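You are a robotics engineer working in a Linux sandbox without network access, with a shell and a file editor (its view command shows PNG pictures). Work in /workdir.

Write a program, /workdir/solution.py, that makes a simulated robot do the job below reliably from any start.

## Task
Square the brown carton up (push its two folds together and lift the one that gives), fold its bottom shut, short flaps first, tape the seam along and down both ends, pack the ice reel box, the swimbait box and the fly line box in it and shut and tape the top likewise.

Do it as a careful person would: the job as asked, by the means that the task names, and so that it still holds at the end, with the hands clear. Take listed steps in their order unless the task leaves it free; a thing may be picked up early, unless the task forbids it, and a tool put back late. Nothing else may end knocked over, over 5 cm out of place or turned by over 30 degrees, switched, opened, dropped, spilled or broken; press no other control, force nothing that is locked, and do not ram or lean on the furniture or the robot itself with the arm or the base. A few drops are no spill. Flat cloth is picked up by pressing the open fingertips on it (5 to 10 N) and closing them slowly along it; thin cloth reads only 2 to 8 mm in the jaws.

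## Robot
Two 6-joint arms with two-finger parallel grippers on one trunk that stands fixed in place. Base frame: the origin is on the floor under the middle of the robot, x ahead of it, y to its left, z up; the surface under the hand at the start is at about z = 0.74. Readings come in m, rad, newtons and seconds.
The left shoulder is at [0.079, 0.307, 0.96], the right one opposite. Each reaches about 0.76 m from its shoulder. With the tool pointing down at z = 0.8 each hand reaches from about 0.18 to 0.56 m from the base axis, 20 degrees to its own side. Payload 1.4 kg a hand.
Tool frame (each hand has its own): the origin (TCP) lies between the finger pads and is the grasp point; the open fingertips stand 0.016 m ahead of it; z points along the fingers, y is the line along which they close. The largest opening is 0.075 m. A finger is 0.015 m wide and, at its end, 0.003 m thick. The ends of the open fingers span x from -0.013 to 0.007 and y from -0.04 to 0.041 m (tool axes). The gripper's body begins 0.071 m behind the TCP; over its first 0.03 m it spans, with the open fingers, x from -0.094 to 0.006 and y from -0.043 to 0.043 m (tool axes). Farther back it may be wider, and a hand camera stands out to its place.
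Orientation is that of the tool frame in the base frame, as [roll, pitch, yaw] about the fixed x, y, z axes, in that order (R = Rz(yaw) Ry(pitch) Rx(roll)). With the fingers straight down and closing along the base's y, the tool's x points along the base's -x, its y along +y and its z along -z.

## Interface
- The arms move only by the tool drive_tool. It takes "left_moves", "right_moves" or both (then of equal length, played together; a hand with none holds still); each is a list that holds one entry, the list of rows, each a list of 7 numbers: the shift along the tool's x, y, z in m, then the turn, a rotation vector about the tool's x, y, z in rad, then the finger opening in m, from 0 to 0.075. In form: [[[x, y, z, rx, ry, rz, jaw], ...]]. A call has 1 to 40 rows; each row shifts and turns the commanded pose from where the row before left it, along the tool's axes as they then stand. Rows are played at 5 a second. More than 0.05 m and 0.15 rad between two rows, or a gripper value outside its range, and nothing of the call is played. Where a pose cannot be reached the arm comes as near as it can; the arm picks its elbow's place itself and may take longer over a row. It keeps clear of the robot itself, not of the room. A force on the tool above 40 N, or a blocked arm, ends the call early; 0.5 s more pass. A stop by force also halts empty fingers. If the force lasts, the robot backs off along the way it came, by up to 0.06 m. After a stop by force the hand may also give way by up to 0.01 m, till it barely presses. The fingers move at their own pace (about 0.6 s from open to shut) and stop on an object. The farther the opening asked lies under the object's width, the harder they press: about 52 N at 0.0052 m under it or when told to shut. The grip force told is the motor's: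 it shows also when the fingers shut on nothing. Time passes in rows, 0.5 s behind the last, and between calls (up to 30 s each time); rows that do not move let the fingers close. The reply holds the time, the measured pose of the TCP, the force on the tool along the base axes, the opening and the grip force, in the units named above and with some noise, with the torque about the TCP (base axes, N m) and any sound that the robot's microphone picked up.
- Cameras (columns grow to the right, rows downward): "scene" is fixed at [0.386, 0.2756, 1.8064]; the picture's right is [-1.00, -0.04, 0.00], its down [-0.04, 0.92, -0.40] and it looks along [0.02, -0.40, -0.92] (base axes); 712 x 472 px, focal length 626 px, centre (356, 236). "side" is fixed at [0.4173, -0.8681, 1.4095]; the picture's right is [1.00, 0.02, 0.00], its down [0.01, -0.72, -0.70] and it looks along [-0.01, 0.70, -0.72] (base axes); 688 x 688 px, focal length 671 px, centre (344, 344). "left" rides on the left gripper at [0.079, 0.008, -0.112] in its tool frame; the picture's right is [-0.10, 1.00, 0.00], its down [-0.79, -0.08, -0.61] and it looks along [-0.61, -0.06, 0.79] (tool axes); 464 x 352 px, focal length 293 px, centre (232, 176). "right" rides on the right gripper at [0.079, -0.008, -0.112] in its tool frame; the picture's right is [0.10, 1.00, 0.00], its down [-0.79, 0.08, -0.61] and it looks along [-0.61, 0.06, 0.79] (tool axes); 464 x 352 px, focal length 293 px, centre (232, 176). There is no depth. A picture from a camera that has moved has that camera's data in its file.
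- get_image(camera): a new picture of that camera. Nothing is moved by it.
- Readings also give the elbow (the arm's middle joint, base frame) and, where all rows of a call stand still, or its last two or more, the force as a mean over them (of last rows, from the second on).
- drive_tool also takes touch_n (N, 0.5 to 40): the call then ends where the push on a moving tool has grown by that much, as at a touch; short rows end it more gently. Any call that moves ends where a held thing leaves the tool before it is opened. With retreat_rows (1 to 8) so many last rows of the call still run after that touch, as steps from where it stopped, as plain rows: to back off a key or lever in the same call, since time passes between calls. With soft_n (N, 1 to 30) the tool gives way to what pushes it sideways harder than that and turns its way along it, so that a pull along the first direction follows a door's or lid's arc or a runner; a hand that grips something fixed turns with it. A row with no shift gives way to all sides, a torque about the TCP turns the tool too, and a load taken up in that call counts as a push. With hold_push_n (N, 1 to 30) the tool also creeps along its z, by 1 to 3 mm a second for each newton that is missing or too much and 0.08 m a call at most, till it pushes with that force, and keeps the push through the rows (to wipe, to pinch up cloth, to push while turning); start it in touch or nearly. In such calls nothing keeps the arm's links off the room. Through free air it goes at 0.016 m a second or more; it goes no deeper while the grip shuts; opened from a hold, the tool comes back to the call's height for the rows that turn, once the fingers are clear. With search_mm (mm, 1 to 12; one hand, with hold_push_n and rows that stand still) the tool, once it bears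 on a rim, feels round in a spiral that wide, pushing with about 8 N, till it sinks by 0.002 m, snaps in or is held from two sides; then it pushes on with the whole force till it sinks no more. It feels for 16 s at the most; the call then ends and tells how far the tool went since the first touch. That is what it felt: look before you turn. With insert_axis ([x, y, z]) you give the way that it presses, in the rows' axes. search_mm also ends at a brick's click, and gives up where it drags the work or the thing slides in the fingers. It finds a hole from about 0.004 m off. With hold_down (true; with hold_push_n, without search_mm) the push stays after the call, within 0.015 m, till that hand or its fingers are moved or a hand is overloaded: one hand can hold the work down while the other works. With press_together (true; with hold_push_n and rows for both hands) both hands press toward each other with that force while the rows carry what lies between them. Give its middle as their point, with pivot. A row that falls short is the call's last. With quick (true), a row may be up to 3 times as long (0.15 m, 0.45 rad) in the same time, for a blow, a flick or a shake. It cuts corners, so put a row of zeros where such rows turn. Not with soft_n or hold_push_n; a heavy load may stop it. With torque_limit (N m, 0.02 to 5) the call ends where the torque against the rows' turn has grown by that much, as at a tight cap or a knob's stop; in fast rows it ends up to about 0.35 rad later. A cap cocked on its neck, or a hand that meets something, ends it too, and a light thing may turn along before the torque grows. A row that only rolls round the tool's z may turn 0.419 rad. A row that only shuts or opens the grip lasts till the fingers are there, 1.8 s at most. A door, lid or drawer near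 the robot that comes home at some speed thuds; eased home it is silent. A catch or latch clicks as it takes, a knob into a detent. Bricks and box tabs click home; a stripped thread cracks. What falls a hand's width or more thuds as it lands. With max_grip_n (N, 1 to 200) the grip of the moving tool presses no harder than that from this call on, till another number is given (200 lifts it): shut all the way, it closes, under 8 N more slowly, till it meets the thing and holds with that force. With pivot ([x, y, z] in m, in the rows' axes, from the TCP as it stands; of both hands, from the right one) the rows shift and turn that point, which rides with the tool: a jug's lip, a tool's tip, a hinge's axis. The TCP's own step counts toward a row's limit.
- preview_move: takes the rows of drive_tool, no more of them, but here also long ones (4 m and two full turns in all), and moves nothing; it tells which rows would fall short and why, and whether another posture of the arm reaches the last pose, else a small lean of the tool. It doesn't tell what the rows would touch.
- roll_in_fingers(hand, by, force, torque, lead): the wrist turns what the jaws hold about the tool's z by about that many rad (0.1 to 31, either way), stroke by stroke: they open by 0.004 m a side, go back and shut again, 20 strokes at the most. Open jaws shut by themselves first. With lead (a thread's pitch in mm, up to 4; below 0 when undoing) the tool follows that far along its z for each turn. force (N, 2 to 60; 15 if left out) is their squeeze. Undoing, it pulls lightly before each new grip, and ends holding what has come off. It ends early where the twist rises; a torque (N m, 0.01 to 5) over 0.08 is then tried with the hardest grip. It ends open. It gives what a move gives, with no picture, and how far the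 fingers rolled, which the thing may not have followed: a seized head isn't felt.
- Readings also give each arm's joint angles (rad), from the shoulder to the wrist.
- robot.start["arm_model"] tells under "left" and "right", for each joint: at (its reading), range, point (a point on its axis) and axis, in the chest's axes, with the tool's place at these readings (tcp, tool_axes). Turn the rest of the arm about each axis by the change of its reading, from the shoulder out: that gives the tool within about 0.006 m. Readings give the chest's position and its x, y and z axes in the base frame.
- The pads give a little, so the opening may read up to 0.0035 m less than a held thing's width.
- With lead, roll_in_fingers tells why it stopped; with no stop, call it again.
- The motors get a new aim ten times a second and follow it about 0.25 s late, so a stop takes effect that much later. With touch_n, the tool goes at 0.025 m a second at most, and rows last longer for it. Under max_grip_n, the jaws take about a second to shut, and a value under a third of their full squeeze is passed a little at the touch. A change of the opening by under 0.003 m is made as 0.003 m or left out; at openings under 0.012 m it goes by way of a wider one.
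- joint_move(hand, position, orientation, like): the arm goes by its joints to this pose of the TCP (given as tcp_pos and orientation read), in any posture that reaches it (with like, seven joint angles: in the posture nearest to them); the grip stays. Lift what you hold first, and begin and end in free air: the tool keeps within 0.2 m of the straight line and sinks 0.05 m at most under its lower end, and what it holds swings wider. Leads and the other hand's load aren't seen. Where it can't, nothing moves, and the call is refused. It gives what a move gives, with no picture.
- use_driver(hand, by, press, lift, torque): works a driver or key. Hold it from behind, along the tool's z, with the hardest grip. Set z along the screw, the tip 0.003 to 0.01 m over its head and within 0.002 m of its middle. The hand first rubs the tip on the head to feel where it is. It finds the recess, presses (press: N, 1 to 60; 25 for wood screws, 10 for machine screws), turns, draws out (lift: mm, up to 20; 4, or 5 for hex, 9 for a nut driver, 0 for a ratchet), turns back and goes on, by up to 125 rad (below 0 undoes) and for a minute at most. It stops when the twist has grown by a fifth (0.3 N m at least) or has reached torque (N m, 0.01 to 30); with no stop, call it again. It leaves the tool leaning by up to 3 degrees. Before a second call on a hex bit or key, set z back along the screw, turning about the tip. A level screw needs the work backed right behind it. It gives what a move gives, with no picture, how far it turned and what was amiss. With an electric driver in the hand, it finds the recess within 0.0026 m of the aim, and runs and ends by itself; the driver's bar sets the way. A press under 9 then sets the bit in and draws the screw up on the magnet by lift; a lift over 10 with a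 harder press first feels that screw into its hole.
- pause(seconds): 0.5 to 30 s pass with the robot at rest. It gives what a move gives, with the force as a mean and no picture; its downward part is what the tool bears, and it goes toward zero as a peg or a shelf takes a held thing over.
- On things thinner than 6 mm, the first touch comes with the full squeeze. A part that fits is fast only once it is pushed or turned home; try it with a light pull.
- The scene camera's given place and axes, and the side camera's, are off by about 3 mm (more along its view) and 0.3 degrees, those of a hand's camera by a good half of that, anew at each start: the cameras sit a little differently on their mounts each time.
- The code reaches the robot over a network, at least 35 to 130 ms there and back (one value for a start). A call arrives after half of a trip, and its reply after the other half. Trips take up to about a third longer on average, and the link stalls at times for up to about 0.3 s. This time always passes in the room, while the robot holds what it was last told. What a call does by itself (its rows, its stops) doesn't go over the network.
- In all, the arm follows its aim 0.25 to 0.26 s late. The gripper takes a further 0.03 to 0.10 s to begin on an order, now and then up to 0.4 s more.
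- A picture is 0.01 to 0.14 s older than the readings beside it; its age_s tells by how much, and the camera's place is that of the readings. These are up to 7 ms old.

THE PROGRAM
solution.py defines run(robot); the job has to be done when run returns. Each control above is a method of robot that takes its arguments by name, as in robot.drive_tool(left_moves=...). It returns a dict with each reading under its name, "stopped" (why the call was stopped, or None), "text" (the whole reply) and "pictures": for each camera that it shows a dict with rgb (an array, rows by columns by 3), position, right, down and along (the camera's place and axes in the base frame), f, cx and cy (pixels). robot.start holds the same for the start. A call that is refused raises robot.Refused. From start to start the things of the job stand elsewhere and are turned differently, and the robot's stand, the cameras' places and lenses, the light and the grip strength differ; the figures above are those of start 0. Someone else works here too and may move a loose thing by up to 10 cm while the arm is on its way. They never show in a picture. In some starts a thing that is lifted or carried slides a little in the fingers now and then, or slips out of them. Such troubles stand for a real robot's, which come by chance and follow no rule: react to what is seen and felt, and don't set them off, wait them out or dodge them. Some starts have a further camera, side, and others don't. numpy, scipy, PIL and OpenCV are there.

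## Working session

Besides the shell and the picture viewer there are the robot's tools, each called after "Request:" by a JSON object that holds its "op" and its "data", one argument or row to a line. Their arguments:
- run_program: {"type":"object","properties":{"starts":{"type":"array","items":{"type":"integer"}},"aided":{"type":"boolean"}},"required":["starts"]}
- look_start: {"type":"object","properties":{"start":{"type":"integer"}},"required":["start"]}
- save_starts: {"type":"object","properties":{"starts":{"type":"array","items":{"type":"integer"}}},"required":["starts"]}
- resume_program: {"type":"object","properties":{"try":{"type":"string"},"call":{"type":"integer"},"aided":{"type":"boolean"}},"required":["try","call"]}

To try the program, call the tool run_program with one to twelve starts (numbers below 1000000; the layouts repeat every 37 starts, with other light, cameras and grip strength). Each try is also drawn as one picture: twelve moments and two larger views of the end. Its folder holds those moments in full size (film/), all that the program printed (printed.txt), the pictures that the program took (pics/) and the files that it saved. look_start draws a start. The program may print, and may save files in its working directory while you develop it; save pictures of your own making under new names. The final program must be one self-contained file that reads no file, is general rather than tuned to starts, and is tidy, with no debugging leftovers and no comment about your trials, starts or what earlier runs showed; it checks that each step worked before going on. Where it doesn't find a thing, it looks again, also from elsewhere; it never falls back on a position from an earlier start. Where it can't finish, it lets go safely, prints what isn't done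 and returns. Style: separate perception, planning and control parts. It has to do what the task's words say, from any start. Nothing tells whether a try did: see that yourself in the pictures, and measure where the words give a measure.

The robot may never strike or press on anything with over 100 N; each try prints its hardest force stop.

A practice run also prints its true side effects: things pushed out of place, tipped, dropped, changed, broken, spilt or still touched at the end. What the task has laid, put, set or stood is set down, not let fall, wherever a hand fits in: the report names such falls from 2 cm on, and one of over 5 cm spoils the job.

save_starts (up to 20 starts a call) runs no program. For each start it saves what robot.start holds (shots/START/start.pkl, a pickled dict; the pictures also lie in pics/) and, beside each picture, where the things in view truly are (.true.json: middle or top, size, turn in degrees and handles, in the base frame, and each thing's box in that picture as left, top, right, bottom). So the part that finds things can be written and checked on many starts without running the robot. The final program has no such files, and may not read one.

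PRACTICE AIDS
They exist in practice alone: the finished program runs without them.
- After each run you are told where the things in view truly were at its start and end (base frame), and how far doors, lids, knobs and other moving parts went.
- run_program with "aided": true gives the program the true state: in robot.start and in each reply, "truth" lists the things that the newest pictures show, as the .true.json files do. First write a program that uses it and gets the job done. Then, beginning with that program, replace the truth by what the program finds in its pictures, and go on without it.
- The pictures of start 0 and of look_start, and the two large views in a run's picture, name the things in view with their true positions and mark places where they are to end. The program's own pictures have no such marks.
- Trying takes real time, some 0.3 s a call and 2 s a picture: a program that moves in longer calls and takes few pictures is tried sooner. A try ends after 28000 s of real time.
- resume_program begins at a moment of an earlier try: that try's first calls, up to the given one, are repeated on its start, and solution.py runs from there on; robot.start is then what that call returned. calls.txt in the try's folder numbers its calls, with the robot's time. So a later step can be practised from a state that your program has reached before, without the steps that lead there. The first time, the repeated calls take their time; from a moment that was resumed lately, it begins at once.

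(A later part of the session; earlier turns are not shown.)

```bash
cd /workdir && cat dev/lab.py && cat exp/f4.py && cat dev/mk.sh dev/last.sh dev/dry.py
```

```text
# development helpers (appended after src for experiments)
import pickle
np.set_printoptions(precision=3,suppress=True,linewidth=200)
class Lab:
    def __init__(s,robot):
        s.robot=robot;s.r=robot.start;s.T={};s.take(s.r)
        s.cmd={h:s.at(h) for h in HANDS};s.jaw={h:(0.0 if s.r[h+'_gripper_force']>3 or s.r[h+'_finger_gap']<0.002 else min(.075,s.r[h+'_finger_gap'])) for h in HANDS}
        s.mem={};s.log={}
        if s.r['clock']>0:
            import glob
            for f in sorted(glob.glob('/workdir/runs/*/lab.pkl'))[::-1]:
                d=pickle.load(open(f,'rb'))
                ks=[k for k in d if -0.01<s.key()[0]-k[0]<0.6 and np.abs(np.subtract(k,s.key())[1:]).max()<.011]
                if ks: s.cmd,s.jaw,s.T,s.mem=pickle.loads(d[ks[-1]]);break
            else: print('NO SAVED STATE')
    def key(s): return (s.r['clock'],*np.round(s.r['right_tcp_pos'],2),*np.round(s.r['left_tcp_pos'],2))
    def save(s):
        s.log[s.key()]=pickle.dumps((s.cmd,s.jaw,s.T,s.mem));pickle.dump(s.log,open('lab.pkl','wb'))
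    def take(s,r):
        if 'left_tcp_pos' in r: s.r=r
        for t in r.get('truth',[]): s.T[t['name'].replace('brown carton ','')]=t
        s.fresh=[t['name'].replace('brown carton ','') for t in r.get('truth',[])]
    def at(s,h): return pose(s.r[h+'_tcp_pos'],Rotation.from_euler('xyz',s.r[h+'_orientation']).as_matrix())
    def img(s,*cams):
        for c in cams:
            r=s.robot.get_image(camera=c);s.take(r)
        s.save()
        return r['pictures'][c]
    def go(s,left=None,right=None,v=0.15,w=0.6,lj=None,rj=None,tag=None,still=0,**kw):
        paths={h:(p if isinstance(p,list) else [p]) for h,p in(('left',left),('right',right)) if p is not None}
        for h,j in(('left',lj),('right',rj)):
            if j is not None:
                s.jaw[h]=j;paths.setdefault(h,[s.cmd[h]])
        n=max(len(p) for p in paths.values())
        for h in paths: paths[h]=[s.cmd[h]]+paths[h]+[paths[h][-1]]*(n-len(paths[h]))
        cost=np.cumsum([0]+[max(max(gap(p[i],p[i+1])[0]/(v*.2),gap(p[i],p[i+1])[1]/(w*.2),1e-6) for p in paths.values()) for i in range(n)])
        N=int(np.ceil(cost[-1]));ts=np.interp(np.linspace(0,cost[-1],N+1),cost,np.arange(n+1))
        P={h:[between(p[min(int(t),n-1)],p[min(int(t),n-1)+1],t-min(int(t),n-1)) for t in ts]+[p[-1]]*still for h,p in paths.items()}
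        N+=still
        for a in range(0,N,40):
            b=min(N,a+40);args={}
            for h,p in P.items():
                rows=[]
                for i in range(a,b):
                    d=inverse(p[i])@p[i+1];rows.append([float(x) for x in(*d[:3,3],*rotvec_of(d),s.jaw[h])])
                args[h+'_moves']=[rows]
            r=s.robot.drive_tool(**args,**kw);s.take(r)
            for h in P: s.cmd[h]=P[h][b]
            ex=s.extra()
            if ex: print('   !',ex)
            if r['stopped'] or 'out of reach' in r['text']:
                print('   stopped',r['stopped'])
                for h in P: s.cmd[h]=s.at(h)
                break
        if tag: s.show(tag,list(P))
        s.save()
        return r
    def extra(s):
        return [l for l in s.r['text'].split('\n') if not l.startswith(('left_','right_','clock','chest','left joints','right joints','stops so far'))]
    def show(s,tag,hs=HANDS):
        o=f"{tag} t={s.r['clock']}"
        for h in hs:
            o+=f" | {h[0]} p{s.at(h)[:3,3]} e{np.round(1000*(s.at(h)[:3,3]-s.cmd[h][:3,3]),1)} {gap(s.at(h),s.cmd[h])[1]/DEG:.1f}d F{s.r[h+'_contact_force']} g{s.r[h+'_finger_gap']}"
        print(o);s.state()
    def state(s):
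        T=s.T
        if 'brown carton' not in T: return
        g=lambda n:(f"{T[n]['now']:.0f}"+('' if n in s.fresh else '?')) if n in T else '-'
        c=T['brown carton']
        print('      carton',c['centre'],c['yaw'],c['tilt'],'' if 'brown carton' in s.fresh else '?','walls',g('left wall'),g('right wall'),g('back wall'),'bot LRFB',*[g(n+' bottom flap') for n in('left','right','front','back')],'top',*[g(n+' top flap') for n in('left','right','front','back')])
def tip_pose(p,axes): return pose(np.asarray(p)-axes@TIP,axes)
def logk(L,h):
    q=arm_posture(h,L.at(h))[0];qc=arm_posture(h,L.cmd[h])[0];T,P,A=arm_forward(h,q)
    F=np.array(L.r[h+'_contact_force']);M=np.array(L.r[h+'_moment'])
    tau=np.cross(A,T[:3,3]-P)@F+A@M
    print('K',h,*np.round(q-qc,4),*np.round(tau,3))
KJ=vec(320,400,300,15,15,15)
def push(h,T,F,at=None):
    q=arm_posture(h,T)[0];_,P,A=arm_forward(h,q)
    p=apply(T,TIP) if at is None else at
    return arm_forward(h,q+np.cross(A,p-P)@F/KJ)[0]
def flat(L):
    c=L.T['brown carton'];a=c['yaw']*DEG;u=vec(np.cos(a),np.sin(a),0)
    return vec(*c['centre'][:2],0.74),u,cross(Z,u)
def lean(d,deg,cam): return tool_axes(-Z*np.cos(deg*DEG)+unit(d)*np.sin(deg*DEG),cam)
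def pt_pose(p,axes,pt): return pose(np.asarray(p)-axes@pt,axes)
def squeeze_pose(h,c,u,n,elev,gam,half,sgn=1):
    w=-SIDE[h]*u   # outward normal of this hand's wall
    d=-n*np.cos(elev*DEG)+Z*np.sin(elev*DEG)
    along=-(w*np.cos(gam*DEG)+d*np.sin(gam*DEG))
    R=tool_axes(along,-sgn*d)
    return pt_pose(c+half*w,R,vec(-0.013 if sgn>0 else 0.007,0,0.016))
def carton(L):
    """true frame: x left->right wall, z bottom->top, origin centre of the four walls"""
    T=L.T;c=np.mean([T[k]['centre'] for k in('brown carton','left wall','right wall','back wall')],0)
    t=-unit(np.array(T['left wall']['axis'],float));u=np.array(T['front bottom flap']['axis'],float)*-1
    t2=unit(np.mean([T[k+' top flap']['pivot'] for k in('left','right','front','back')],0)-np.mean([T[k+' bottom flap']['pivot'] for k in('left','right','front','back')],0))
    u=unit(u-t2*(u@t2))
    return pose(c,np.column_stack([u,cross(t2,u),t2]))
def desc(C): return f"c{C[:3,3]} u{C[:3,0]} top{C[:3,2]}"
def roll(L,C,e0,e1,target,gam=35,sq=0.010,sgn=-1,lift=0.02,pics=()):
    """C: true frame; target: function share-> frame"""
    u=C[:3,0]*(-1 if C[1,0]>0 else 1);u=unit(u*vec(1,1,0));n=cross(Z,u);c=C[:3,3]
    P=lambda h,half:squeeze_pose(h,c,u,n,e0,gam,half,sgn)
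    for h in HANDS: travel(L,h,P(h,.145),.075)
    L.go(left=P('left',.11-sq),right=P('right',.11-sq),v=0.04,tag='squeezed');print(desc(carton(L)))
    if pics:L.img(*pics)
    rel={h:inverse(C)@L.cmd[h] for h in HANDS}
    for seg in target:
        print('margins',[round(min(reach_margin(h,F@rel[h]) for F in seg),2) for h in HANDS])
        L.go(left=[F@rel['left'] for F in seg],right=[F@rel['right'] for F in seg],v=0.08,w=0.4,tag='carry');print(desc(carton(L)),'want',desc(seg[-1]))
        if pics:L.img(*pics)
    u=seg[-1][:3,0]*(-1 if seg[-1][1,0]>0 else 1)
    L.go(left=shifted(L.cmd['left'],-0.035*u),right=shifted(L.cmd['right'],0.035*u),v=0.04,tag='released');print(desc(carton(L)))
def yawed(c,deg): return pose(c,rot(Z*deg*DEG))
def things(L,skip=()):
    B=[TABLE_BLOCK]+TRUNK
    for k,t in L.T.items():
        if ('box' in k or 'gun' in k) and k not in skip and t.get('tilt',0)<20 and t['centre'][2]<0.79: B.append(Block(yawed(t['centre'],t['yaw']),t['size']))
    if 'carton' not in skip and 'left wall' in L.T:
        if L.T['left wall']['now']>40: B.append(Block(carton(L),(.23,.165,.25)))
        else: o,u,n=flat(L);B.append(Block(pose(o+.075*u,np.column_stack([u,n,Z])),(.37,.25,.026)))
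    if 'leaf' in L.mem: B.append(L.mem['leaf'])
    return B
def other(h): return HANDS[1-HANDS.index(h)]
def travel(L,h,T,jaw=None,skip=(),load=None,**kw):
    if jaw is not None: L.jaw[h]=jaw
    B=things(L,skip);ob=arm_balls(other(h),L.cmd[other(h)],L.jaw[other(h)])
    def room(t):
        b=arm_balls(h,t,L.jaw[h],load);return np.minimum(clearance(b,B),spacing(b,ob)-0.03)
    if reach_margin(h,T)<0.02: print('GOAL MARGIN',h,reach_margin(h,T))
    P=free_path(h,L.cmd[h],T,room)
    if P is None: raise SystemExit(f'no path {h} {room(L.cmd[h])} {room(T)}')
    return L.go(**{h:P},**{'v':0.22,'w':0.7,**kw})
def carton_blocks(C,lo=0.125,hi=0.125): return [Block(C@pose((0,0,(hi-lo)/2)),(.218,.155,lo+hi))]
def grips(h,C,axis,half,at):
    w=axis*(1 if axis[1]*SIDE[h]>0 else -1);fw=unit(cross(w,Z))*SIDE[h]
    e,g,s=grid(np.arange(10,171,5)*DEG,np.arange(15,76,5)*DEG,[-1,1])
    d=swung(-fw,Z,e);pt=np.where(s[:,None]>0,vec(.007,0,.016),vec(-.013,0,.016))
    return placed(pt,tool_axes(-swung(w,d,g),-s[:,None]*d),at+half*w),w,np.column_stack([e/DEG,g/DEG,s])
def carry_path(C,D,ext,n=8,lift=0.025):
    cs=np.column_stack(grid([-.11,.11],[-.078,.078],[-ext[0],ext[1]]))
    P=between(C,D,np.linspace(0,1,n+1))
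    P=shifted(P,(TABLE+lift-apply(P,cs)[...,2].min(-1))[:,None]*Z)
    return np.concatenate([C[None],P,D[None]])
def plan_carry(L,C,targets,ax,ext=(.125,.125),up=0.0):
    B=things(L,('carton',));axis=unit(C[:3,ax]*vec(1,1,0));half=(.11,.0785)[ax];G={}
    for h in HANDS:
        T,w,par=grips(h,C,axis,half,C[:3,3]+up*Z)
        own=clearance(arm_balls(h,shifted(T,.012*w),.075),carton_blocks(C,*ext))>0.004
        sc=lambda T:np.minimum(reach_margin(h,T),15*clearance(arm_balls(h,T,.075),B))
        m=np.minimum(sc(shifted(T,-.01*w)),sc(shifted(T,.03*w)));k=own&(m>.05)
        G[h]=(inverse(C)@T[k],C[:3,:3].T@w,par[k],m[k])
    best=(-9,)
    for D in targets:
        P=carry_path(C,D,ext);res={}
        for h in HANDS:
            rel,w,par,m=G[h];T=P[:,None]@shifted(rel,-.01*w);Te=D@shifted(rel,.03*w)
            m=np.minimum(m,np.minimum(reach_margin(h,T).min(0),reach_margin(h,Te)))
            top=np.argsort(-m)[:6];m2=np.minimum(m[top],15*clearance(arm_balls(h,Te[top],.075),B));i=top[m2.argmax()];res[h]=(m2.max(),rel[i],w,par[i])
        s=min(r[0] for r in res.values())
        if s>best[0]:best=(s,P,res)
    print('plan',best[0],desc(best[1][-1]),[best[2][h][3] for h in HANDS])
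    return best[1:]
def do_carry(L,P,res,F=7,pics=()):
    G=lambda h,Fr,out:Fr@shifted(res[h][1],out*res[h][2])
    S=lambda h,Fr:pressing(h,G(h,Fr,0),-F*(Fr[:3,:3]@res[h][2]))
    for h in HANDS: travel(L,h,G(h,P[0],.03),.075)
    L.go(**{h:[G(h,P[0],0),S(h,P[0])] for h in HANDS},v=0.04,tag='squeezed');print(desc(carton(L)))
    if pics:L.img(*pics)
    for seg in(P[1:2],P[2:6],P[6:-1],P[-1:]):
        L.go(**{h:[S(h,Fr) for Fr in seg] for h in HANDS},v=0.06,w=0.4);print(desc(carton(L)),'want',desc(seg[-1]),L.r['left_contact_force'],L.r['right_contact_force'])
        if pics:L.img(*pics)
    L.go(**{h:[G(h,P[-1],0),G(h,P[-1],.03)] for h in HANDS},v=0.04,tag='released');print(desc(carton(L)))
def home(L,*hs):
    for h in hs or HANDS: travel(L,h,pose(vec(.3,SIDE[h]*.33,.98),lean(X,0,-X)))
ROLLER=vec(.1415,-.0505,0)
def gun_grip(beta,gx=-0.06,gz=0.0):
    return pose((gx,-.017,gz),tool_axes(swung(-Z,X,beta*DEG),-X+0*Z if beta<80 else -Z))
def gun_at(p,s,th):
    x=swung(s,Z,th*DEG);y=swung(Z,-s,th*DEG);return placed(ROLLER,np.stack([x,y,cross(x,y)],-1),p)
def best(h,T,B=(),jaw=0.0,tag=''):
    """T: (steps,cands,4,4)"""
    m=reach_margin(h,T).min(0)
    if B: m=np.minimum(m,15*clearance(arm_balls(h,T,jaw),B).min(0))
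    i=m.argmax();print('best',tag,h,i,round(m[i],2));return i
def stand(L):
    """frame of the upright carton: z up, x along the seam (pointing right), origin at the upper creases"""
    C=carton(L);u=unit(C[:3,0]*vec(1,1,0));u=u*(-1 if u[1]>0 else 1)
    return upright(C[:3,3]+.05*Z,heading(u))
def dirs(lo=0,hi=70,step=10,az=20,roll=30):
    t,a,r=grid(np.arange(lo,hi+1,step)*DEG,np.arange(0,360,az)*DEG,np.arange(0,360,roll)*DEG)
    al=swung(-Z,swung(X,Y,a),t);e=swung(Y,-X,a)
    return tool_axes(al,swung(e,cross(al,e),r)),np.column_stack([t,a,r])/DEG
def flap_block(S,w,ang):
    """S upright frame at creases; w outward direction (local)"""
    half,width=(.1065,.14) if abs(w[0])>.5 else (.0715,.21)
    d=swung(Z,-w,ang*DEG);n=swung(w,Z,ang*DEG)
    return Block(S@pose(w*half+.0375*d+.00175*n,np.column_stack([d,cross(n,d),n])),(.075,width,.0035))
def body_block(S): return Block(S@pose((0,0,(TABLE-S[2,3])/2)),(.22,.15,S[2,3]-TABLE))
def flap_point(S,w,ang,r=.05,off=0.0,along=0.0):
    half=.1065 if abs(w[0])>.5 else .0715
    return apply(S,w*half+r*swung(Z,-w,ang*DEG)+(.0035+off)*swung(w,Z,ang*DEG)+along*cross(Z,w))
def plan_fold(L,h,S,w,angs,others,r=.05,along=0.0):
    """orientation for which only the tip meets the flap"""
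    R,par=dirs(10,70);B=things(L,('carton',))+wall_blocks(S)+others;m=reach_margin(h,placed(TIP,R,flap_point(S,w,angs[0],r,.03,0)))
    for a in angs:
        T=placed(TIP,R,flap_point(S,w,a,r,.004,along));m=np.minimum(m,reach_margin(h,T))
    k=np.where(m>.1)[0];m=m[k];R=R[k]
    for a in angs:
        T=placed(TIP,R,flap_point(S,w,a,r,.004,along));b=arm_balls(h,T,0.0)
        far=np.linalg.norm(b[0,:,:3]-apply(T[0],TIP),axis=-1)>.03
        m=np.minimum(m,np.minimum(25*clearance(b,B),0.15+40*clearance(b[:,far],[flap_block(S,w,a)])))
    i=m.argmax();print('fold',h,par[k[i]],round(m[i],2));return R[i]
def wall_blocks(S):
    d=S[2,3]-TABLE
    return [Block(S@pose((k*.108,0,-d/2)),(.0035,.15,d)) for k in(1,-1)]+[Block(S@pose((0,k*.073,-d/2)),(.22,.0035,d)) for k in(1,-1)]
def pick_pair(opts,jaws=(0,0),K=70,tag=''):
    """opts[h]=(T[steps,n],score[n])"""
    I={};Bl={}
    for h,j in zip(HANDS,jaws):
        T,m=opts[h];o=np.argsort(-m)[:K*4];I[h]=o[np.unique(np.r_[np.arange(min(K//2,len(o))),np.arange(0,len(o),8)])];Bl[h]=arm_balls(h,T[:,I[h]],j)[...,1::2,:]
    sp=np.min([spacing(a[:,None],b[None]) for a,b in zip(Bl['left'],Bl['right'])],0)
    sc=np.minimum(np.minimum.outer(opts['left'][1][I['left']],opts['right'][1][I['right']]),10*(sp-.01))
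    i,j=np.unravel_index(sc.argmax(),sc.shape);print('pair',tag,round(sc.max(),2),round(sp[i,j],3),opts['left'][1][I['left'][i]].round(2),opts['right'][1][I['right'][j]].round(2))
    return {'left':I['left'][i],'right':I['right'][j]}
def on_flap(S,w,a,R,r,off=0.0,along=0.0):
    T=placed(TIP,R,flap_point(S,w,a,r,0,along));fb=flap_block(S,w,a);n=fb.frame[:3,2]
    b=apply(inverse(fb.frame)@T,np.vstack([finger_balls(0),PALM_BALLS])[:,:3]);rad=np.r_[finger_balls(0)[:,3],PALM_BALLS[:,3]]
    over=np.maximum(np.abs(b[...,:2])-fb.half[:2],0);e=rad**2-(over**2).sum(-1)
    pen=np.where(e>0,np.sqrt(np.abs(e))+fb.half[2]-b[...,2],-1).max(-1)
    return shifted(T,(pen+off)[...,None]*n),pen
def plan_folds(L,S,W,keys,others):
    """keys: (angle,r,along)"""
    opts={};RR={};B=things(L,('carton',))+wall_blocks(S)+others
    for h in HANDS:
        R,par=dirs(10,70);kk=[(keys[0][0],keys[0][1],.025,keys[0][2])]+[(a,r,0,al) for a,r,al in keys]
        res=[on_flap(S,W[h],a,R,r,off,al*(np.sign(cross(Z,W[h])@X*-SIDE[h]) or 1)) for a,r,off,al in kk];T=np.array([r[0] for r in res]);pen=np.max([r[1] for r in res],0)
        m=np.minimum(reach_margin(h,T).min(0),.6-30*pen);k=m>.05;T=T[:,k]
        opts[h]=(T,np.minimum(m[k],.15+25*clearance(arm_balls(h,T,0),B).min(0)));RR[h]=(R[k],par[k])
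    I=pick_pair(opts);print([RR[h][1][I[h]] for h in HANDS])
    ka=np.array(keys,float)
    def P(h,a,off=0):
        return on_flap(S,W[h],a,RR[h][0][I[h]],np.interp(a,ka[:,0],ka[:,1]),off,np.interp(a,ka[:,0],ka[:,2])*(np.sign(cross(Z,W[h])@X*-SIDE[h]) or 1))[0]
    return P
def run(robot):
    L=Lab(robot);L.img('side');S=stand(L);print(desc(S),L.T['carton leaflet'] if 'carton leaflet' in L.T else '')
    R={h:L.cmd[h][:3,:3] for h in HANDS}
    P=lambda h,x,z:placed(TIP,R[h],apply(S,(-SIDE[h]*x,0,z)))
    def go(x,z,tag,wait=0):
        L.go(**{h:P(h,x,z) for h in HANDS},v=.06,still=2)
        if wait:L.take(robot.pause(seconds=wait))
        print(tag,L.r['left_contact_force'],L.r['right_contact_force'],*[L.T[k+' bottom flap']['now'] for k in('left','right')])
    go(.055,.05,'above');go(.055,-.035,'d35');go(.055,-.035,'hold',20);go(.055,.0,'flat');go(.055,.05,'up');go(.055,.05,'wait',10)
    go(.055,-.035,'d35');go(.058,-.055,'d55');go(.066,-.065,'d65');L.img('side');go(.075,-.065,'d65x');go(.055,-.02,'d20');go(.055,.05,'up');go(.055,.05,'wait',10);L.img('side')
#!/bin/bash
# mk.sh exp/file.py : experiment build
cd /workdir; cat src/10_geometry.py src/20_arm.py src/25_clearance.py dev/lab.py "$@" > solution.py; python3 -c "import ast;ast.parse(open('solution.py').read())"
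#!/bin/bash
# last.sh cols width [glob] : montage of the last run's pictures
cd /workdir; d=$(ls -d runs/*|tail -1); dev/mont.py v/a.jpg $1 $2 $(ls $d/pics/*$3*.png | grep -v /000_ )
"""dry run of an experiment up to its first drive call, from the newest saved lab state of a run"""
import sys,pickle,glob;sys.path.insert(0,'/workdir')
import solution as S,numpy as np
d=pickle.load(open(glob.glob(f'/workdir/runs/{sys.argv[1]}*/lab.pkl')[0],'rb'));keys=list(d)
k=keys[int(sys.argv[2])] if len(sys.argv)>2 else keys[-1];print('state',k[0],len(keys))
def init(s,robot):
    s.robot=robot;s.cmd,s.jaw,s.T,s.mem=pickle.loads(d[k]);s.fresh=[];s.r={'clock':0,'text':'','stopped':None,**{h+n:v for h in S.HANDS for n,v in(('_contact_force',[0,0,0]),('_finger_gap',0),('_gripper_force',0),('_moment',[0,0,0]))}}
def go(s,left=None,right=None,lj=None,rj=None,tag=None,**kw):
    for h,p,j in(('left',left,lj),('right',right,rj)):
        if j is not None:s.jaw[h]=j
        if p is None:continue
        p=np.array(p if isinstance(p,list) else [p]);m=S.reach_margin(h,p).min();s.cmd[h]=p[-1]
        if m<0.12:print('  margin',tag,h,round(m,2),S.arm_posture(h,p[S.reach_margin(h,p).argmin()])[0])
    sp=S.spacing(*[S.arm_balls(h,s.cmd[h],s.jaw[h]) for h in S.HANDS])
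    if sp<0.04:print('  spacing',tag,round(sp,3))
    return s.r
S.Lab.__init__=init;S.Lab.go=go;S.Lab.img=lambda *a:None;S.Lab.state=lambda s:None;S.Lab.at=lambda s,h:s.cmd[h];S.Lab.take=lambda *a:None;S.Lab.show=lambda *a:None;S.Lab.save=lambda *a:None
class R:
    def __getattr__(s,n): return lambda **k:{}
S.run(R())
```

```bash
cd /workdir && cat exp/sq6.py exp/sq7.py exp/sq8.py exp/f1.py exp/f2.py exp/f3.py; ls runs/023_start5 runs/023_start5/pics; tail -5 runs/023_start5/calls.txt; cat runs/023_start5/printed.txt | tail -20; cat shots/5/pics/000_scene.true.json | head -c 5000
```

```text
def run(robot):
    L=Lab(robot);L.state()
    first=True
    for tl,tr,hr in((35,20,0.008),(35,20,0.0065),(35,20,0.0095)):
        o,u,n=flat(L)
        lf=o-0.11*u;hinge=o+0.11*u;rf=o+0.26*u
        Rl=lean(u,tl,-n);Rr=lean(-u,tr,-n);pt=vec(-0.003,-np.sign(Rr[2,1])*0.0375,0.016)
        PL=lambda d,z:tip_pose(lf-d*u+z*Z,Rl)
        PR=lambda d,z:pt_pose(rf+d*u+z*Z,Rr,pt)
        L.go(left=[PL(.02,.03+.08*first),PL(.02,.02)],right=[PR(.015,.03+.08*first),PR(.015,.02)],lj=0,rj=0.075)
        L.go(left=PL(.02,-.005),right=PR(.015,-.003),v=0.04,tag='down')
        zl=apply(L.at('left'),TIP)[2]-.74;zr=apply(L.at('right'),pt)[2]-.74;print('---',tl,tr,hr,zl,zr)
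        first=False
        L.go(left=[PL(.02,zl+.001),PL(.004,zl+.001),push('left',PL(.004,zl),-8*Z)],right=PR(.015,zr+hr),v=0.04)
        for F,up in ((0,0),(4,0),(14,0.0),(26,0.0),(26,0.004),(26,0.010),(4,0.003)):
            T=PR(-.006,zr+hr+up)
            r=L.go(left=push('left',PL(.004,zl),0.85*F*u-8*Z),right=push('right',T,-F*u,apply(T,pt)),v=0.04)
            print(F,up,r['left_contact_force'],r['right_contact_force'],apply(L.at('left'),TIP),apply(L.at('right'),pt),L.T['left wall']['now'],L.T['brown carton']['centre'],L.T['back wall']['pivot'][2])
            if r['stopped']:return
            if up==0.004:L.img('left','right')
            if L.T['left wall']['now']>5: L.img('left','right','side');return
        L.go(left=PL(.02,.01),right=PR(.015,.02),v=0.04)
def run(robot):
    L=Lab(robot)
    tl,tr,hr=35,20,0.008
    o,u,n=flat(L)
    lf=o-0.11*u;hinge=o+0.11*u;rf=o+0.26*u
    Rl=lean(u,tl,-n);Rr=lean(-u,tr,-n);pt=vec(-0.003,-np.sign(Rr[2,1])*0.0375,0.016)
    PL=lambda d,z:tip_pose(lf-d*u+z*Z,Rl)
    PR=lambda d,z:pt_pose(rf+d*u+z*Z,Rr,pt)
    L.go(left=[PL(.02,.11),PL(.02,.02)],right=[PR(.015,.11),PR(.015,.02)],lj=0,rj=0.075)
    L.go(left=PL(.02,-.005),right=PR(.015,-.003),v=0.04)
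    zl=apply(L.at('left'),TIP)[2]-.74;zr=apply(L.at('right'),pt)[2]-.74
    L.go(left=[PL(.02,zl+.001),PL(.004,zl+.001),push('left',PL(.004,zl),-8*Z)],right=PR(.015,zr+hr),v=0.04)
    def arc(a,F):
        T=PR(-.006-0.15*(1-np.cos(a*DEG)),zr+hr-.005+0.15*np.sin(a*DEG));d=unit(lf-apply(T,pt))
        return push('left',PL(.004,zl),0.85*F*u-8*Z),push('right',T,F*d,apply(T,pt))
    def go(seq,tag):
        P=[arc(*s) for s in seq];L.go(left=[p[0] for p in P],right=[p[1] for p in P],v=0.05,tag=tag)
    go([(2,0),(2,4),(2,26)],'sq')
    go([(6,26),(10,14),(15,6)],'15')
    go([(22,4),(30,2)],'30')
    go([(40,1),(50,0)],'50')
    go([(60,0),(70,0)],'70')
    go([(80,0),(90,0)],'90');L.img('side')
    go([(100,0)],'100');L.img('side')
    go([(90,0),(80,0),(70,0)],'70')
    go([(60,0),(50,0)],'50')
    L.go(right=shifted(L.cmd['right'],0.05*u+0.03*Z),tag='off')
    for i in range(2):L.take(robot.pause(seconds=5));L.state()
    L.img('side')
def run(robot):
    L=Lab(robot)
    o,u,n=flat(L);hinge=o+0.11*u+0.0035*Z
    L.state()
    Rr=lean(-u,20,-n);pt=vec(-0.003,-np.sign(Rr[2,1])*0.0375,0.016)
    def arc(a,dz):
        c=hinge+0.15*(np.cos(a*DEG)*u+np.sin(a*DEG)*Z)
        return pt_pose(c-0.002*u-dz*Z,Rr,pt)
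    L.go(right=arc(88,0.028),v=0.04,tag='press')
    L.go(left=[shifted(L.at('left'),-0.01*u+0.01*Z),shifted(L.at('left'),-0.12*u+0.2*Z-0.08*n)],tag='left off')
    Rr=lean(-u,8,-n)
    for a in(100,115,130,145):
        L.go(right=[arc(a-7,0.012),arc(a,0.012)],v=0.04,tag=f'a{a}')
    L.img('side')
    L.go(right=[arc(a,0.010) for a in(135,120,105)],v=0.04,tag='105')
    L.go(right=[arc(a,0.008) for a in(95,85)],v=0.04,tag='85')
    L.go(right=shifted(L.cmd['right'],0.05*u+0.03*Z),v=0.04,tag='off')
    L.go(right=shifted(L.cmd['right'],0.05*u+0.0*Z),v=0.04,tag='off')
    for i in range(2):L.take(robot.pause(seconds=5));L.state()
    L.img('side')
def run(robot):
    L=Lab(robot);L.img('side');S=stand(L);print(desc(S))
    D=upright((.44,-.08,S[2,3]),-68*DEG);res=[]
    for h in HANDS:
      for w in(X,-X,Y,-Y):
        a,c=grid(np.arange(-45,46,5)*DEG,[-1,1]);t=cross(Z,w)
        G=placed(TIP,tool_axes(swung(-Z,t,a),c[:,None]*t),w*(.108 if w[0] else .073)+.04*Z)
        m=reach_margin(h,np.array([F@G for F in(shifted(S,.06*Z),S,D,shifted(D,.06*Z))])).min(0);i=m.argmax();res.append((m[i],h,tuple(w),a[i]/DEG,c[i],G[i]))
    r=max(res,key=lambda r:r[0]);print(r[:5]);h=r[1];G=r[5];J=lambda j:{h[0]+'j':j}
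    travel(L,h,shifted(S@G,.06*Z),.04)
    L.go(**{h:S@G},v=.08);L.go(**J(0),still=5,max_grip_n=20,tag='grip');print(desc(carton(L)),L.r[h+'_gripper_force'])
    L.go(**{h:shifted(S@G,.06*Z)},v=.05,still=5,tag='lifted');print(desc(carton(L)));L.img('side')
    L.go(**{h:shifted(S@G,.004*Z)},v=.05);print(desc(carton(L)))
    L.go(**{h:shifted(D@G,.004*Z)},v=.05,w=.3,tag='moved');print(desc(carton(L)))
    L.go(**{h:D@G},v=.05);L.go(**J(.04),still=3);L.go(**{h:shifted(D@G,.06*Z)},v=.08,tag='off');print(desc(carton(L)))
    home(L,h);L.img('side');S=stand(L) if L.r['clock'] else D
    longs=[flap_block(S,w,0) for w in(Y,-Y)]
    for h,w,seq in(('left',-X,((0,20),(20,45),(45,70),(70,90),(90,20))),('right',X,((0,90),(90,105),(105,120),(120,20)))):
        R=plan_fold(L,h,S,w,(0,30,60,90,120) if h=='right' else (0,30,60,90),longs)
        P=lambda a,off=0:placed(TIP,R,flap_point(S,w,a,.05,off))
        travel(L,h,P(0,.03),0.0)
        for a0,a1 in seq:
            L.go(**{h:[P(a) for a in np.linspace(a0,a1,7)]},v=.06,still=3,tag=f'{h}{a1}')
            if a1 in(90,120):L.img('side')
        L.go(**{h:P(0,.03)});home(L,h)
    L.img('side');L.state()
def run(robot):
    L=Lab(robot);L.img('side');S=stand(L);print(desc(S))
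    longs=[flap_block(S,w,0) for w in(Y,-Y)];W={'left':-X,'right':X}
    R={h:plan_fold(L,h,S,W[h],(0,30,60,90,115),longs,r=.055) for h in HANDS}
    P=lambda h,a,off=0:placed(TIP,R[h],flap_point(S,W[h],a,.055,off))
    for h in HANDS: travel(L,h,P(h,0,.03),0.0)
    for a0,a1 in((0,20),(20,45),(45,70),(70,90),(90,10),(10,105),(105,120),(120,10)):
        L.go(**{h:[P(h,a) for a in np.linspace(a0,a1,7)] for h in HANDS},v=.06,still=3);print(a1,L.r['left_contact_force'],L.r['right_contact_force']);L.state()
        if a1 in(45,90,120):L.img('side')
    L.go(**{h:P(h,0,.03) for h in HANDS});L.state()
    L.img('side');L.state()
def run(robot):
    L=Lab(robot);L.img('side');S=stand(L);print(desc(S))
    P=plan_folds(L,S,{'left':Y,'right':-Y},[(0,.055,0),(30,.055,.01),(60,.05,.03),(85,.045,.04)],[flap_block(S,w,58) for w in(X,-X)])
    for h in HANDS: travel(L,h,P(h,0,.025),0.0)
    for a0,a1 in((0,15),(15,30),(30,45),(45,60)):
        L.go(**{h:[P(h,a) for a in np.linspace(a0,a1,4)] for h in HANDS},v=.05,still=3);print(a1,L.r['left_contact_force'],L.r['right_contact_force']);L.state()
        if a1 in(30,60):L.img('side')
    L.go(**{h:[P(h,a) for a in(40,20)]+[P(h,0,.025)] for h in HANDS},v=.06);L.state()
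    S=stand(L);home(L)
    P=plan_folds(L,S,{'left':-X,'right':X},[(30,.055,0),(90,.05,0),(120,.045,0),(140,.045,0)],[flap_block(S,w,0) for w in(Y,-Y)])
    for h in HANDS: travel(L,h,P(h,30,.045),0.0)
    for a0,a1 in((30,110),(110,130),(130,150),(150,40)):
        L.go(**{h:[P(h,a) for a in np.linspace(a0,a1,7)] for h in HANDS},v=.06,still=3);print(a1,L.r['left_contact_force'],L.r['right_contact_force']);L.state()
        if a1 in(150,40):L.img('side')
runs/023_start5:
calls.txt
film
film.png
lab.pkl
pics
printed.txt
solution.py

runs/023_start5/pics:
119_side.json
119_side.png
120_side.json
120_side.png
135_side.json
135_side.png
143_side.json
143_side.png
101 212.7 s drive_tool
102 214.9 s drive_tool
103 216.2 s drive_tool
104 226.8 s pause
105 226.9 s get_image
c[ 0.452 -0.096  0.916] u[ 0.677 -0.736  0.   ] top[0. 0. 1.] {'name': 'carton leaflet', 'centre': [0.727, -0.041, 0.873], 'size': [0.42, 0.193, 0.265], 'yaw': -91.0, 'tilt': 0, 'foot_top_z': [0.74, 1.005]}
above [-1.1, 0.7, -0.3] [1.5, -0.6, 0.1] 67.5 68.0
d35 [-0.1, -1.4, 1.9] [0.3, -0.1, 2.8] 117.9 118.3
hold [0.9, -1.3, 2.4] [-0.1, -0.6, 2.4] 119.2 119.0
flat [1.0, -1.1, 0.8] [-0.9, -0.2, 0.1] 94.3 89.8
up [-0.4, 0.3, -0.5] [0.0, 0.0, -0.3] 69.9 68.9
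wait [-1.0, 0.2, 0.4] [0.5, 0.4, 0.7] 69.9 68.9
d35 [-0.3, -0.5, 2.3] [0.4, -0.6, 2.0] 118.1 118.7
d55 [0.7, 0.1, 2.3] [-1.9, 1.2, 15.0] 132.7 127.5
d65 [1.5, -2.6, 2.8] [-5.5, 3.9, 16.1] 142.0 134.0
d65x [5.9, -4.9, 3.4] [-8.2, 7.7, 17.1] 137.3 134.1
d20 [0.3, 0.7, 1.2] [0.2, 0.7, 0.9] 110.8 108.8
up [-0.6, -0.1, 0.8] [0.1, -0.6, 0.0] 80.1 77.9
wait [-0.1, -0.9, -0.4] [0.7, -0.4, 0.4] 80.1 77.9
{"time_s": 0.0, "things": [{"name": "brown carton", "centre": [0.411, -0.037, 0.742], "size": [0.22, 0.101, 0.004], "yaw": -76.0, "tilt": 0, "foot_top_z": [0.74, 0.743]}, {"name": "ice reel box", "centre": [0.404, 0.22, 0.76], "size": [0.085, 0.056, 0.04], "yaw": -75.0, "tilt": 0, "foot_top_z": [0.74, 0.78], "box": [248, 248, 306, 288]}, {"name": "brown carton inside", "top": [0.367, -0.048, 0.818], "size": [0.208, 0.138], "yaw": -76.0}, {"name": "swimbait box", "centre": [0.392, 0.356, 0.755], "size": [0.125, 0.045, 0.03], "yaw": 152.0, "tilt": 0, "foot_top_z": [0.74, 0.77], "box": [207, 240, 280, 263]}, {"name": "fly line box", "centre": [0.561, 0.262, 0.757], "size": [0.09, 0.052, 0.035], "yaw": 23.0, "tilt": 0, "foot_top_z": [0.74, 0.775], "box": [323, 236, 377, 269]}, {"name": "brown carton left bottom flap", "centre": [0.32, -0.024, 0.748], "handles": [[0.297, -0.055, 0.749]], "moves": "turns", "axis": [0.25, -0.97, 0.03], "pivot": [0.357, -0.015, 0.748], "now": 0.0, "shut_open": [90.0, 0.0], "box": [224, 313, 338, 360]}, {"name": "brown carton front bottom flap", "centre": [0.325, -0.059, 0.742], "handles": [[0.287, -0.032, 0.742]], "moves": "turns", "axis": [-0.25, 0.97, 0.0], "pivot": [0.362, -0.05, 0.742], "now": 0.0, "shut_open": [90.0, 0.0], "box": [221, 329, 330, 391]}, {"name": "brown carton left wall", "centre": [0.402, -0.003, 0.748], "moves": "turns", "axis": [-0.97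, -0.25, 0.0], "pivot": [0.421, -0.076, 0.749], "now": 2.0, "shut_open": [90.0, 0.0], "box": [271, 298, 394, 342]}, {"name": "brown carton back bottom flap", "centre": [0.362, -0.205, 0.751], "handles": [[0.342, -0.247, 0.751]], "moves": "turns", "axis": [0.25, -0.97, 0.0], "pivot": [0.399, -0.195, 0.751], "now": 0.0, "shut_open": [90.0, 0.0], "box": [287, 344, 478, 442]}, {"name": "brown carton left top flap", "centre": [0.484, 0.018, 0.748], "handles": [[0.513, 0.025, 0.748]], "moves": "turns", "axis": [-0.25, 0.97, -0.03], "pivot": [0.447, 0.008, 0.748], "now": 0.0, "shut_open": [90.0, 0.0], "box": [326, 288, 433, 323]}, {"name": "brown carton back wall", "centre": [0.448, -0.183, 0.751], "moves": "turns", "axis": [-0.97, -0.25, 0.0], "pivot": [0.475, -0.289, 0.749], "now": 178.0, "shut_open": [90.0, 0.0], "box": [336, 323, 529, 415]}, {"name": "brown carton right bottom flap", "centre": [0.374, -0.238, 0.744], "handles": [[0.339, -0.222, 0.744]], "moves": "turns", "axis": [-0.25, 0.97, -0.03], "pivot": [0.411, -0.228, 0.744], "now": -0.0, "shut_open": [90.0, 0.0], "box": [328, 388, 480, 444]}, {"name": "brown carton front top flap", "centre": [0.497, -0.015, 0.742], "handles": [[0.526, -0.008, 0.742]], "moves": "turns", "axis": [0.25, -0.97, 0.0], "pivot": [0.46, -0.025, 0.742], "now": 0.0, "shut_open": [90.0, 0.0]}, {"name": "brown carton right wall", "centre": [0.456, -0.217, 0.744], "moves": "turns", "axis": [-0.97, -0.25, 0.0], "pivot": [0.438, -0.144, 0.743], "now": 2.0, "shut_open": [90.0, 0.0], "box": [480, 408, 496, 417]}, {"name": "brown carton back top flap", "centre": [0.534, -0.161, 0.751], "handles": [[0.563, -0.153, 0.751]], "moves": "turns", "axis": [-0.25, 0.97, 0.0], "pivot": [0.497, -0.17, 0.751], "now": 0.0, "shut_open": [90.0, 0.0], "box": [399, 310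, 577, 376]}, {"name": "brown carton right top flap", "centre": [0.539, -0.196, 0.744], "handles": [[0.568, -0.188, 0.744]], "moves": "turns", "axis": [0.25, -0.97, 0.03], "pivot": [0.502, -0.205, 0.744], "now": -0.0, "shut_open": [90.0, 0.0], "box": [553, 364, 575, 376]}]}
```

View /workdir/start0/pics/000_side.png

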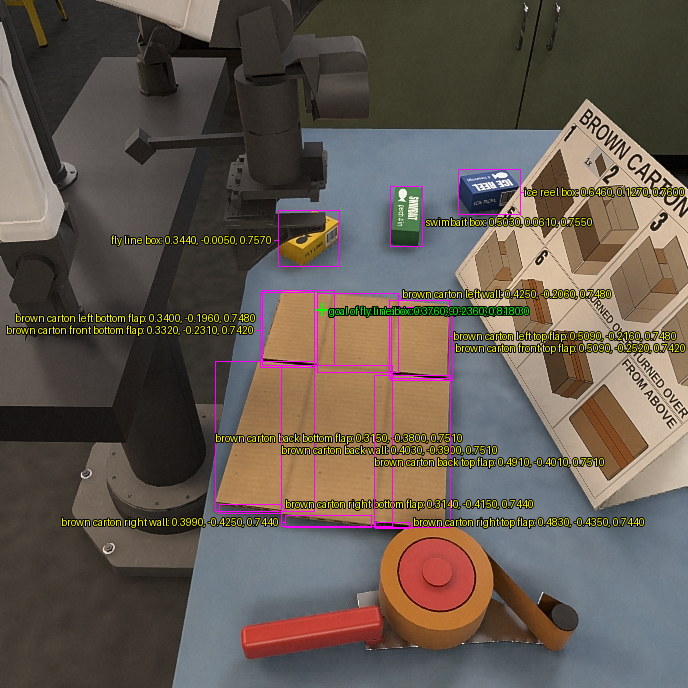

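```bash
cd /workdir && ls v | head -50; ls runs/0{14,15,16,17}*/pics | head -60; cat dev/mont.py; cat dev/layouts.py dev/st2.py
```

```text
a.jpg
sc0.jpg
sc1.jpg
sc2.jpg
sd.jpg
side0.jpg
runs/014_start5/pics:
000_left.json
000_left.png
000_right.json
000_right.png
000_scene.json
000_scene.png
000_side.json
000_side.png
001_side.json
001_side.png
004_side.json
004_side.png

runs/015_start5/pics:
000_left.json
000_left.png
000_right.json
000_right.png
000_scene.json
000_scene.png
000_side.json
000_side.png
001_side.json
001_side.png
004_side.json
004_side.png
008_side.json
008_side.png
011_side.json
011_side.png
015_side.json
015_side.png

runs/016_start0/pics:
000_left.json
000_left.png
000_right.json
000_right.png
000_scene.json
000_scene.png
000_side.json
000_side.png

runs/017_start5/pics:
030_side.json
030_side.png
#!/usr/bin/env python3
"""mont.py out.jpg cols width files..."""
import sys
from PIL import Image, ImageDraw
out,cols,w=sys.argv[1],int(sys.argv[2]),int(sys.argv[3]); fs=sys.argv[4:]
ims=[Image.open(f).convert('RGB') for f in fs]
ims=[i.resize((w,int(i.height*w/i.width)),Image.LANCZOS) for i in ims]
rows=[ims[i:i+cols] for i in range(0,len(ims),cols)]
H=[max(i.height for i in r) for r in rows]
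im=Image.new('RGB',(w*min(cols,len(ims)),sum(H)));y=0;k=0
for r,h in zip(rows,H):
    for j,i in enumerate(r):
        im.paste(i,(j*w,y)); ImageDraw.Draw(im).text((j*w+3,y+3),fs[k].split('/')[-1],fill=(255,255,0));k+=1
    y+=h
im.save(out,quality=88)
import json,glob,numpy as np
def truth(k):
    T={}
    for f in glob.glob(f'/workdir/shots/{k}/pics/*.true.json'):
        d=json.load(open(f))
        for t in (d if isinstance(d,list) else d.get('things',d)): T[t['name'].replace('brown carton ','')]=t
    if 'brown carton' not in T:
        t=T['inside'];a=np.radians(t['yaw']);n=np.array([-np.sin(a),np.cos(a),0])
        T['brown carton']=dict(centre=list(np.array(t['top'])*[1,1,0]+0.0455*n+[0,0,.742]),yaw=t['yaw'])
    return T
import sys;sys.path[:0]=['/workdir','/workdir/dev']
from solution import *
def grip(beta,cam,gx=-.045): return pose((gx,-.017,0),tool_axes(swung(-Z,X,beta*DEG),cam*swung(X,Z,beta*DEG)))
for beta in(5,20):
  print('beta',beta,'   psi:',*[f'{p:5}' for p in range(-135,31,15)])
  for x,y in((.32,0),(.40,0),(.48,0),(.32,-.12),(.40,-.12),(.48,-.12),(.32,-.24),(.40,-.24),(.48,-.24)):
    row=[]
    for psi in range(-135,31,15):
        s=swung(X,Y,psi*DEG)
        G=np.array([gun_at(vec(x,y,top)+a*s+z*Z,s,th) for top in(.915,.845) for a,z,th in((.125,-.045,-88),(.125,.01,-80),(.05,.012,-60),(-.12,.012,-45),(-.125,-.045,-40),(-.125,-.045,-55))])
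        T=G@grip(beta,1);row.append(min(reach_margin('right',T).min(),15*clearance(arm_balls('right',T,.02),TRUNK).min()))
    print(f'   {x:.2f} {y:+.2f} ',*[f'{m:5.2f}' if m>0 else '    .' for m in row])
```

```bash
cd /workdir && cat > dev/leaf.py <<'E'
import sys,json,cv2,numpy as np
sys.path[:0]=['/workdir','/workdir/dev']
from layouts import truth
best=[]
for k in range(37):
    import os
    f=f'shots/{k}/pics/000_side.json'
    if os.path.exists(f):
        c=json.load(open(f));print(k,{a:np.round(b,2).tolist() if isinstance(b,(list,float)) else b for a,b in c.items() if a in('position','along','f','width','height')})
E
python3 dev/leaf.py | head -40; cat shots/0/pics/000_side.json
```

```text
0 {'position': [0.42, -0.87, 1.41], 'along': [-0.01, 0.7, -0.72], 'f': 671.3}
1 {'position': [1.04, -0.04, 1.52], 'along': [-0.68, -0.13, -0.72], 'f': 674.2}
2 {'position': [0.99, 0.13, 1.35], 'along': [-0.73, -0.33, -0.6], 'f': 673.4}
3 {'position': [0.2, -0.81, 1.74], 'along': [0.29, 0.61, -0.74], 'f': 945.1}
4 {'position': [-0.27, -1.36, 1.75], 'along': [0.42, 0.7, -0.58], 'f': 945.1}
5 {'position': [1.02, 0.13, 1.49], 'along': [-0.68, -0.11, -0.72], 'f': 709.5}
6 {'position': [0.08, 0.62, 1.38], 'along': [0.41, -0.69, -0.6], 'f': 875.5}
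7 {'position': [0.03, -1.28, 2.03], 'along': [0.2, 0.69, -0.7], 'f': 945.1}
8 {'position': [0.1, 0.68, 1.97], 'along': [0.25, -0.5, -0.83], 'f': 890.3}
9 {'position': [0.17, -0.56, 1.53], 'along': [0.37, 0.5, -0.79], 'f': 743.3}
10 {'position': [-0.14, -1.0, 1.49], 'along': [0.53, 0.65, -0.54], 'f': 945.1}
11 {'position': [0.11, -0.58, 1.49], 'along': [0.41, 0.54, -0.74], 'f': 875.9}
12 {'position': [-0.38, -1.17, 1.89], 'along': [0.51, 0.61, -0.61], 'f': 945.1}
13 {'position': [1.01, -0.02, 1.38], 'along': [-0.82, -0.09, -0.57], 'f': 629.7}
14 {'position': [0.33, -0.66, 1.45], 'along': [0.1, 0.66, -0.74], 'f': 647.5}
15 {'position': [0.25, -0.65, 1.45], 'along': [0.2, 0.64, -0.74], 'f': 683.7}
16 {'position': [0.34, -0.72, 1.47], 'along': [0.2, 0.64, -0.75], 'f': 613.5}
17 {'position': [1.15, 0.17, 1.81], 'along': [-0.65, -0.21, -0.73], 'f': 897.0}
18 {'position': [0.94, 0.07, 1.55], 'along': [-0.59, -0.06, -0.81], 'f': 804.4}
19 {'position': [0.27, -0.77, 1.75], 'along': [0.23, 0.63, -0.74], 'f': 945.1}
20 {'position': [-0.1, 1.17, 1.92], 'along': [0.35, -0.66, -0.67], 'f': 945.1}
21 {'position': [0.06, -1.41, 1.89], 'along': [0.28, 0.74, -0.61], 'f': 945.1}
22 {'position': [0.81, 0.35, 1.61], 'along': [-0.35, -0.43, -0.83], 'f': 752.9}
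23 {'position': [0.08, -0.85, 1.76], 'along': [0.34, 0.56, -0.75], 'f': 945.1}
24 {'position': [-0.13, 0.45, 1.93], 'along': [0.46, -0.39, -0.8], 'f': 945.1}
25 {'position': [0.18, 0.64, 1.34], 'along': [0.28, -0.75, -0.59], 'f': 838.7}
26 {'position': [0.12, -0.72, 1.48], 'along': [0.3, 0.6, -0.74], 'f': 826.5}
27 {'position': [0.73, -0.67, 1.42], 'along': [-0.42, 0.56, -0.71], 'f': 803.2}
28 {'position': [0.87, 0.29, 1.56], 'along': [-0.5, -0.38, -0.78], 'f': 728.1}
29 {'position': [-0.11, -1.55, 2.34], 'along': [0.3, 0.67, -0.68], 'f': 945.1}
30 {'position': [0.86, 0.4, 1.4], 'along': [-0.51, -0.58, -0.63], 'f': 695.4}
31 {'position': [0.19, 0.77, 1.56], 'along': [0.11, -0.77, -0.63], 'f': 945.1}
32 {'position': [0.15, 0.54, 1.69], 'along': [0.12, -0.56, -0.82], 'f': 681.8}
33 {'position': [0.2, 0.56, 1.67], 'along': [0.2, -0.57, -0.79], 'f': 851.2}
34 {'position': [-0.22, 0.44, 1.44], 'along': [0.72, -0.42, -0.55], 'f': 556.7}
35 {'position': [0.11, -1.09, 1.61], 'along': [0.31, 0.71, -0.63], 'f': 945.1}
36 {'position': [0.23, -0.86, 1.76], 'along': [0.24, 0.6, -0.76], 'f': 945.1}
{"position": [0.4173, -0.8681, 1.4095], "right": [0.9998, 0.0177, 0.0], "down": [0.0127, -0.7181, -0.6958], "along": [-0.0123, 0.6957, -0.7182], "f": 671.3, "cx": 344.0, "cy": 344.0, "age_s": 0.101}
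```

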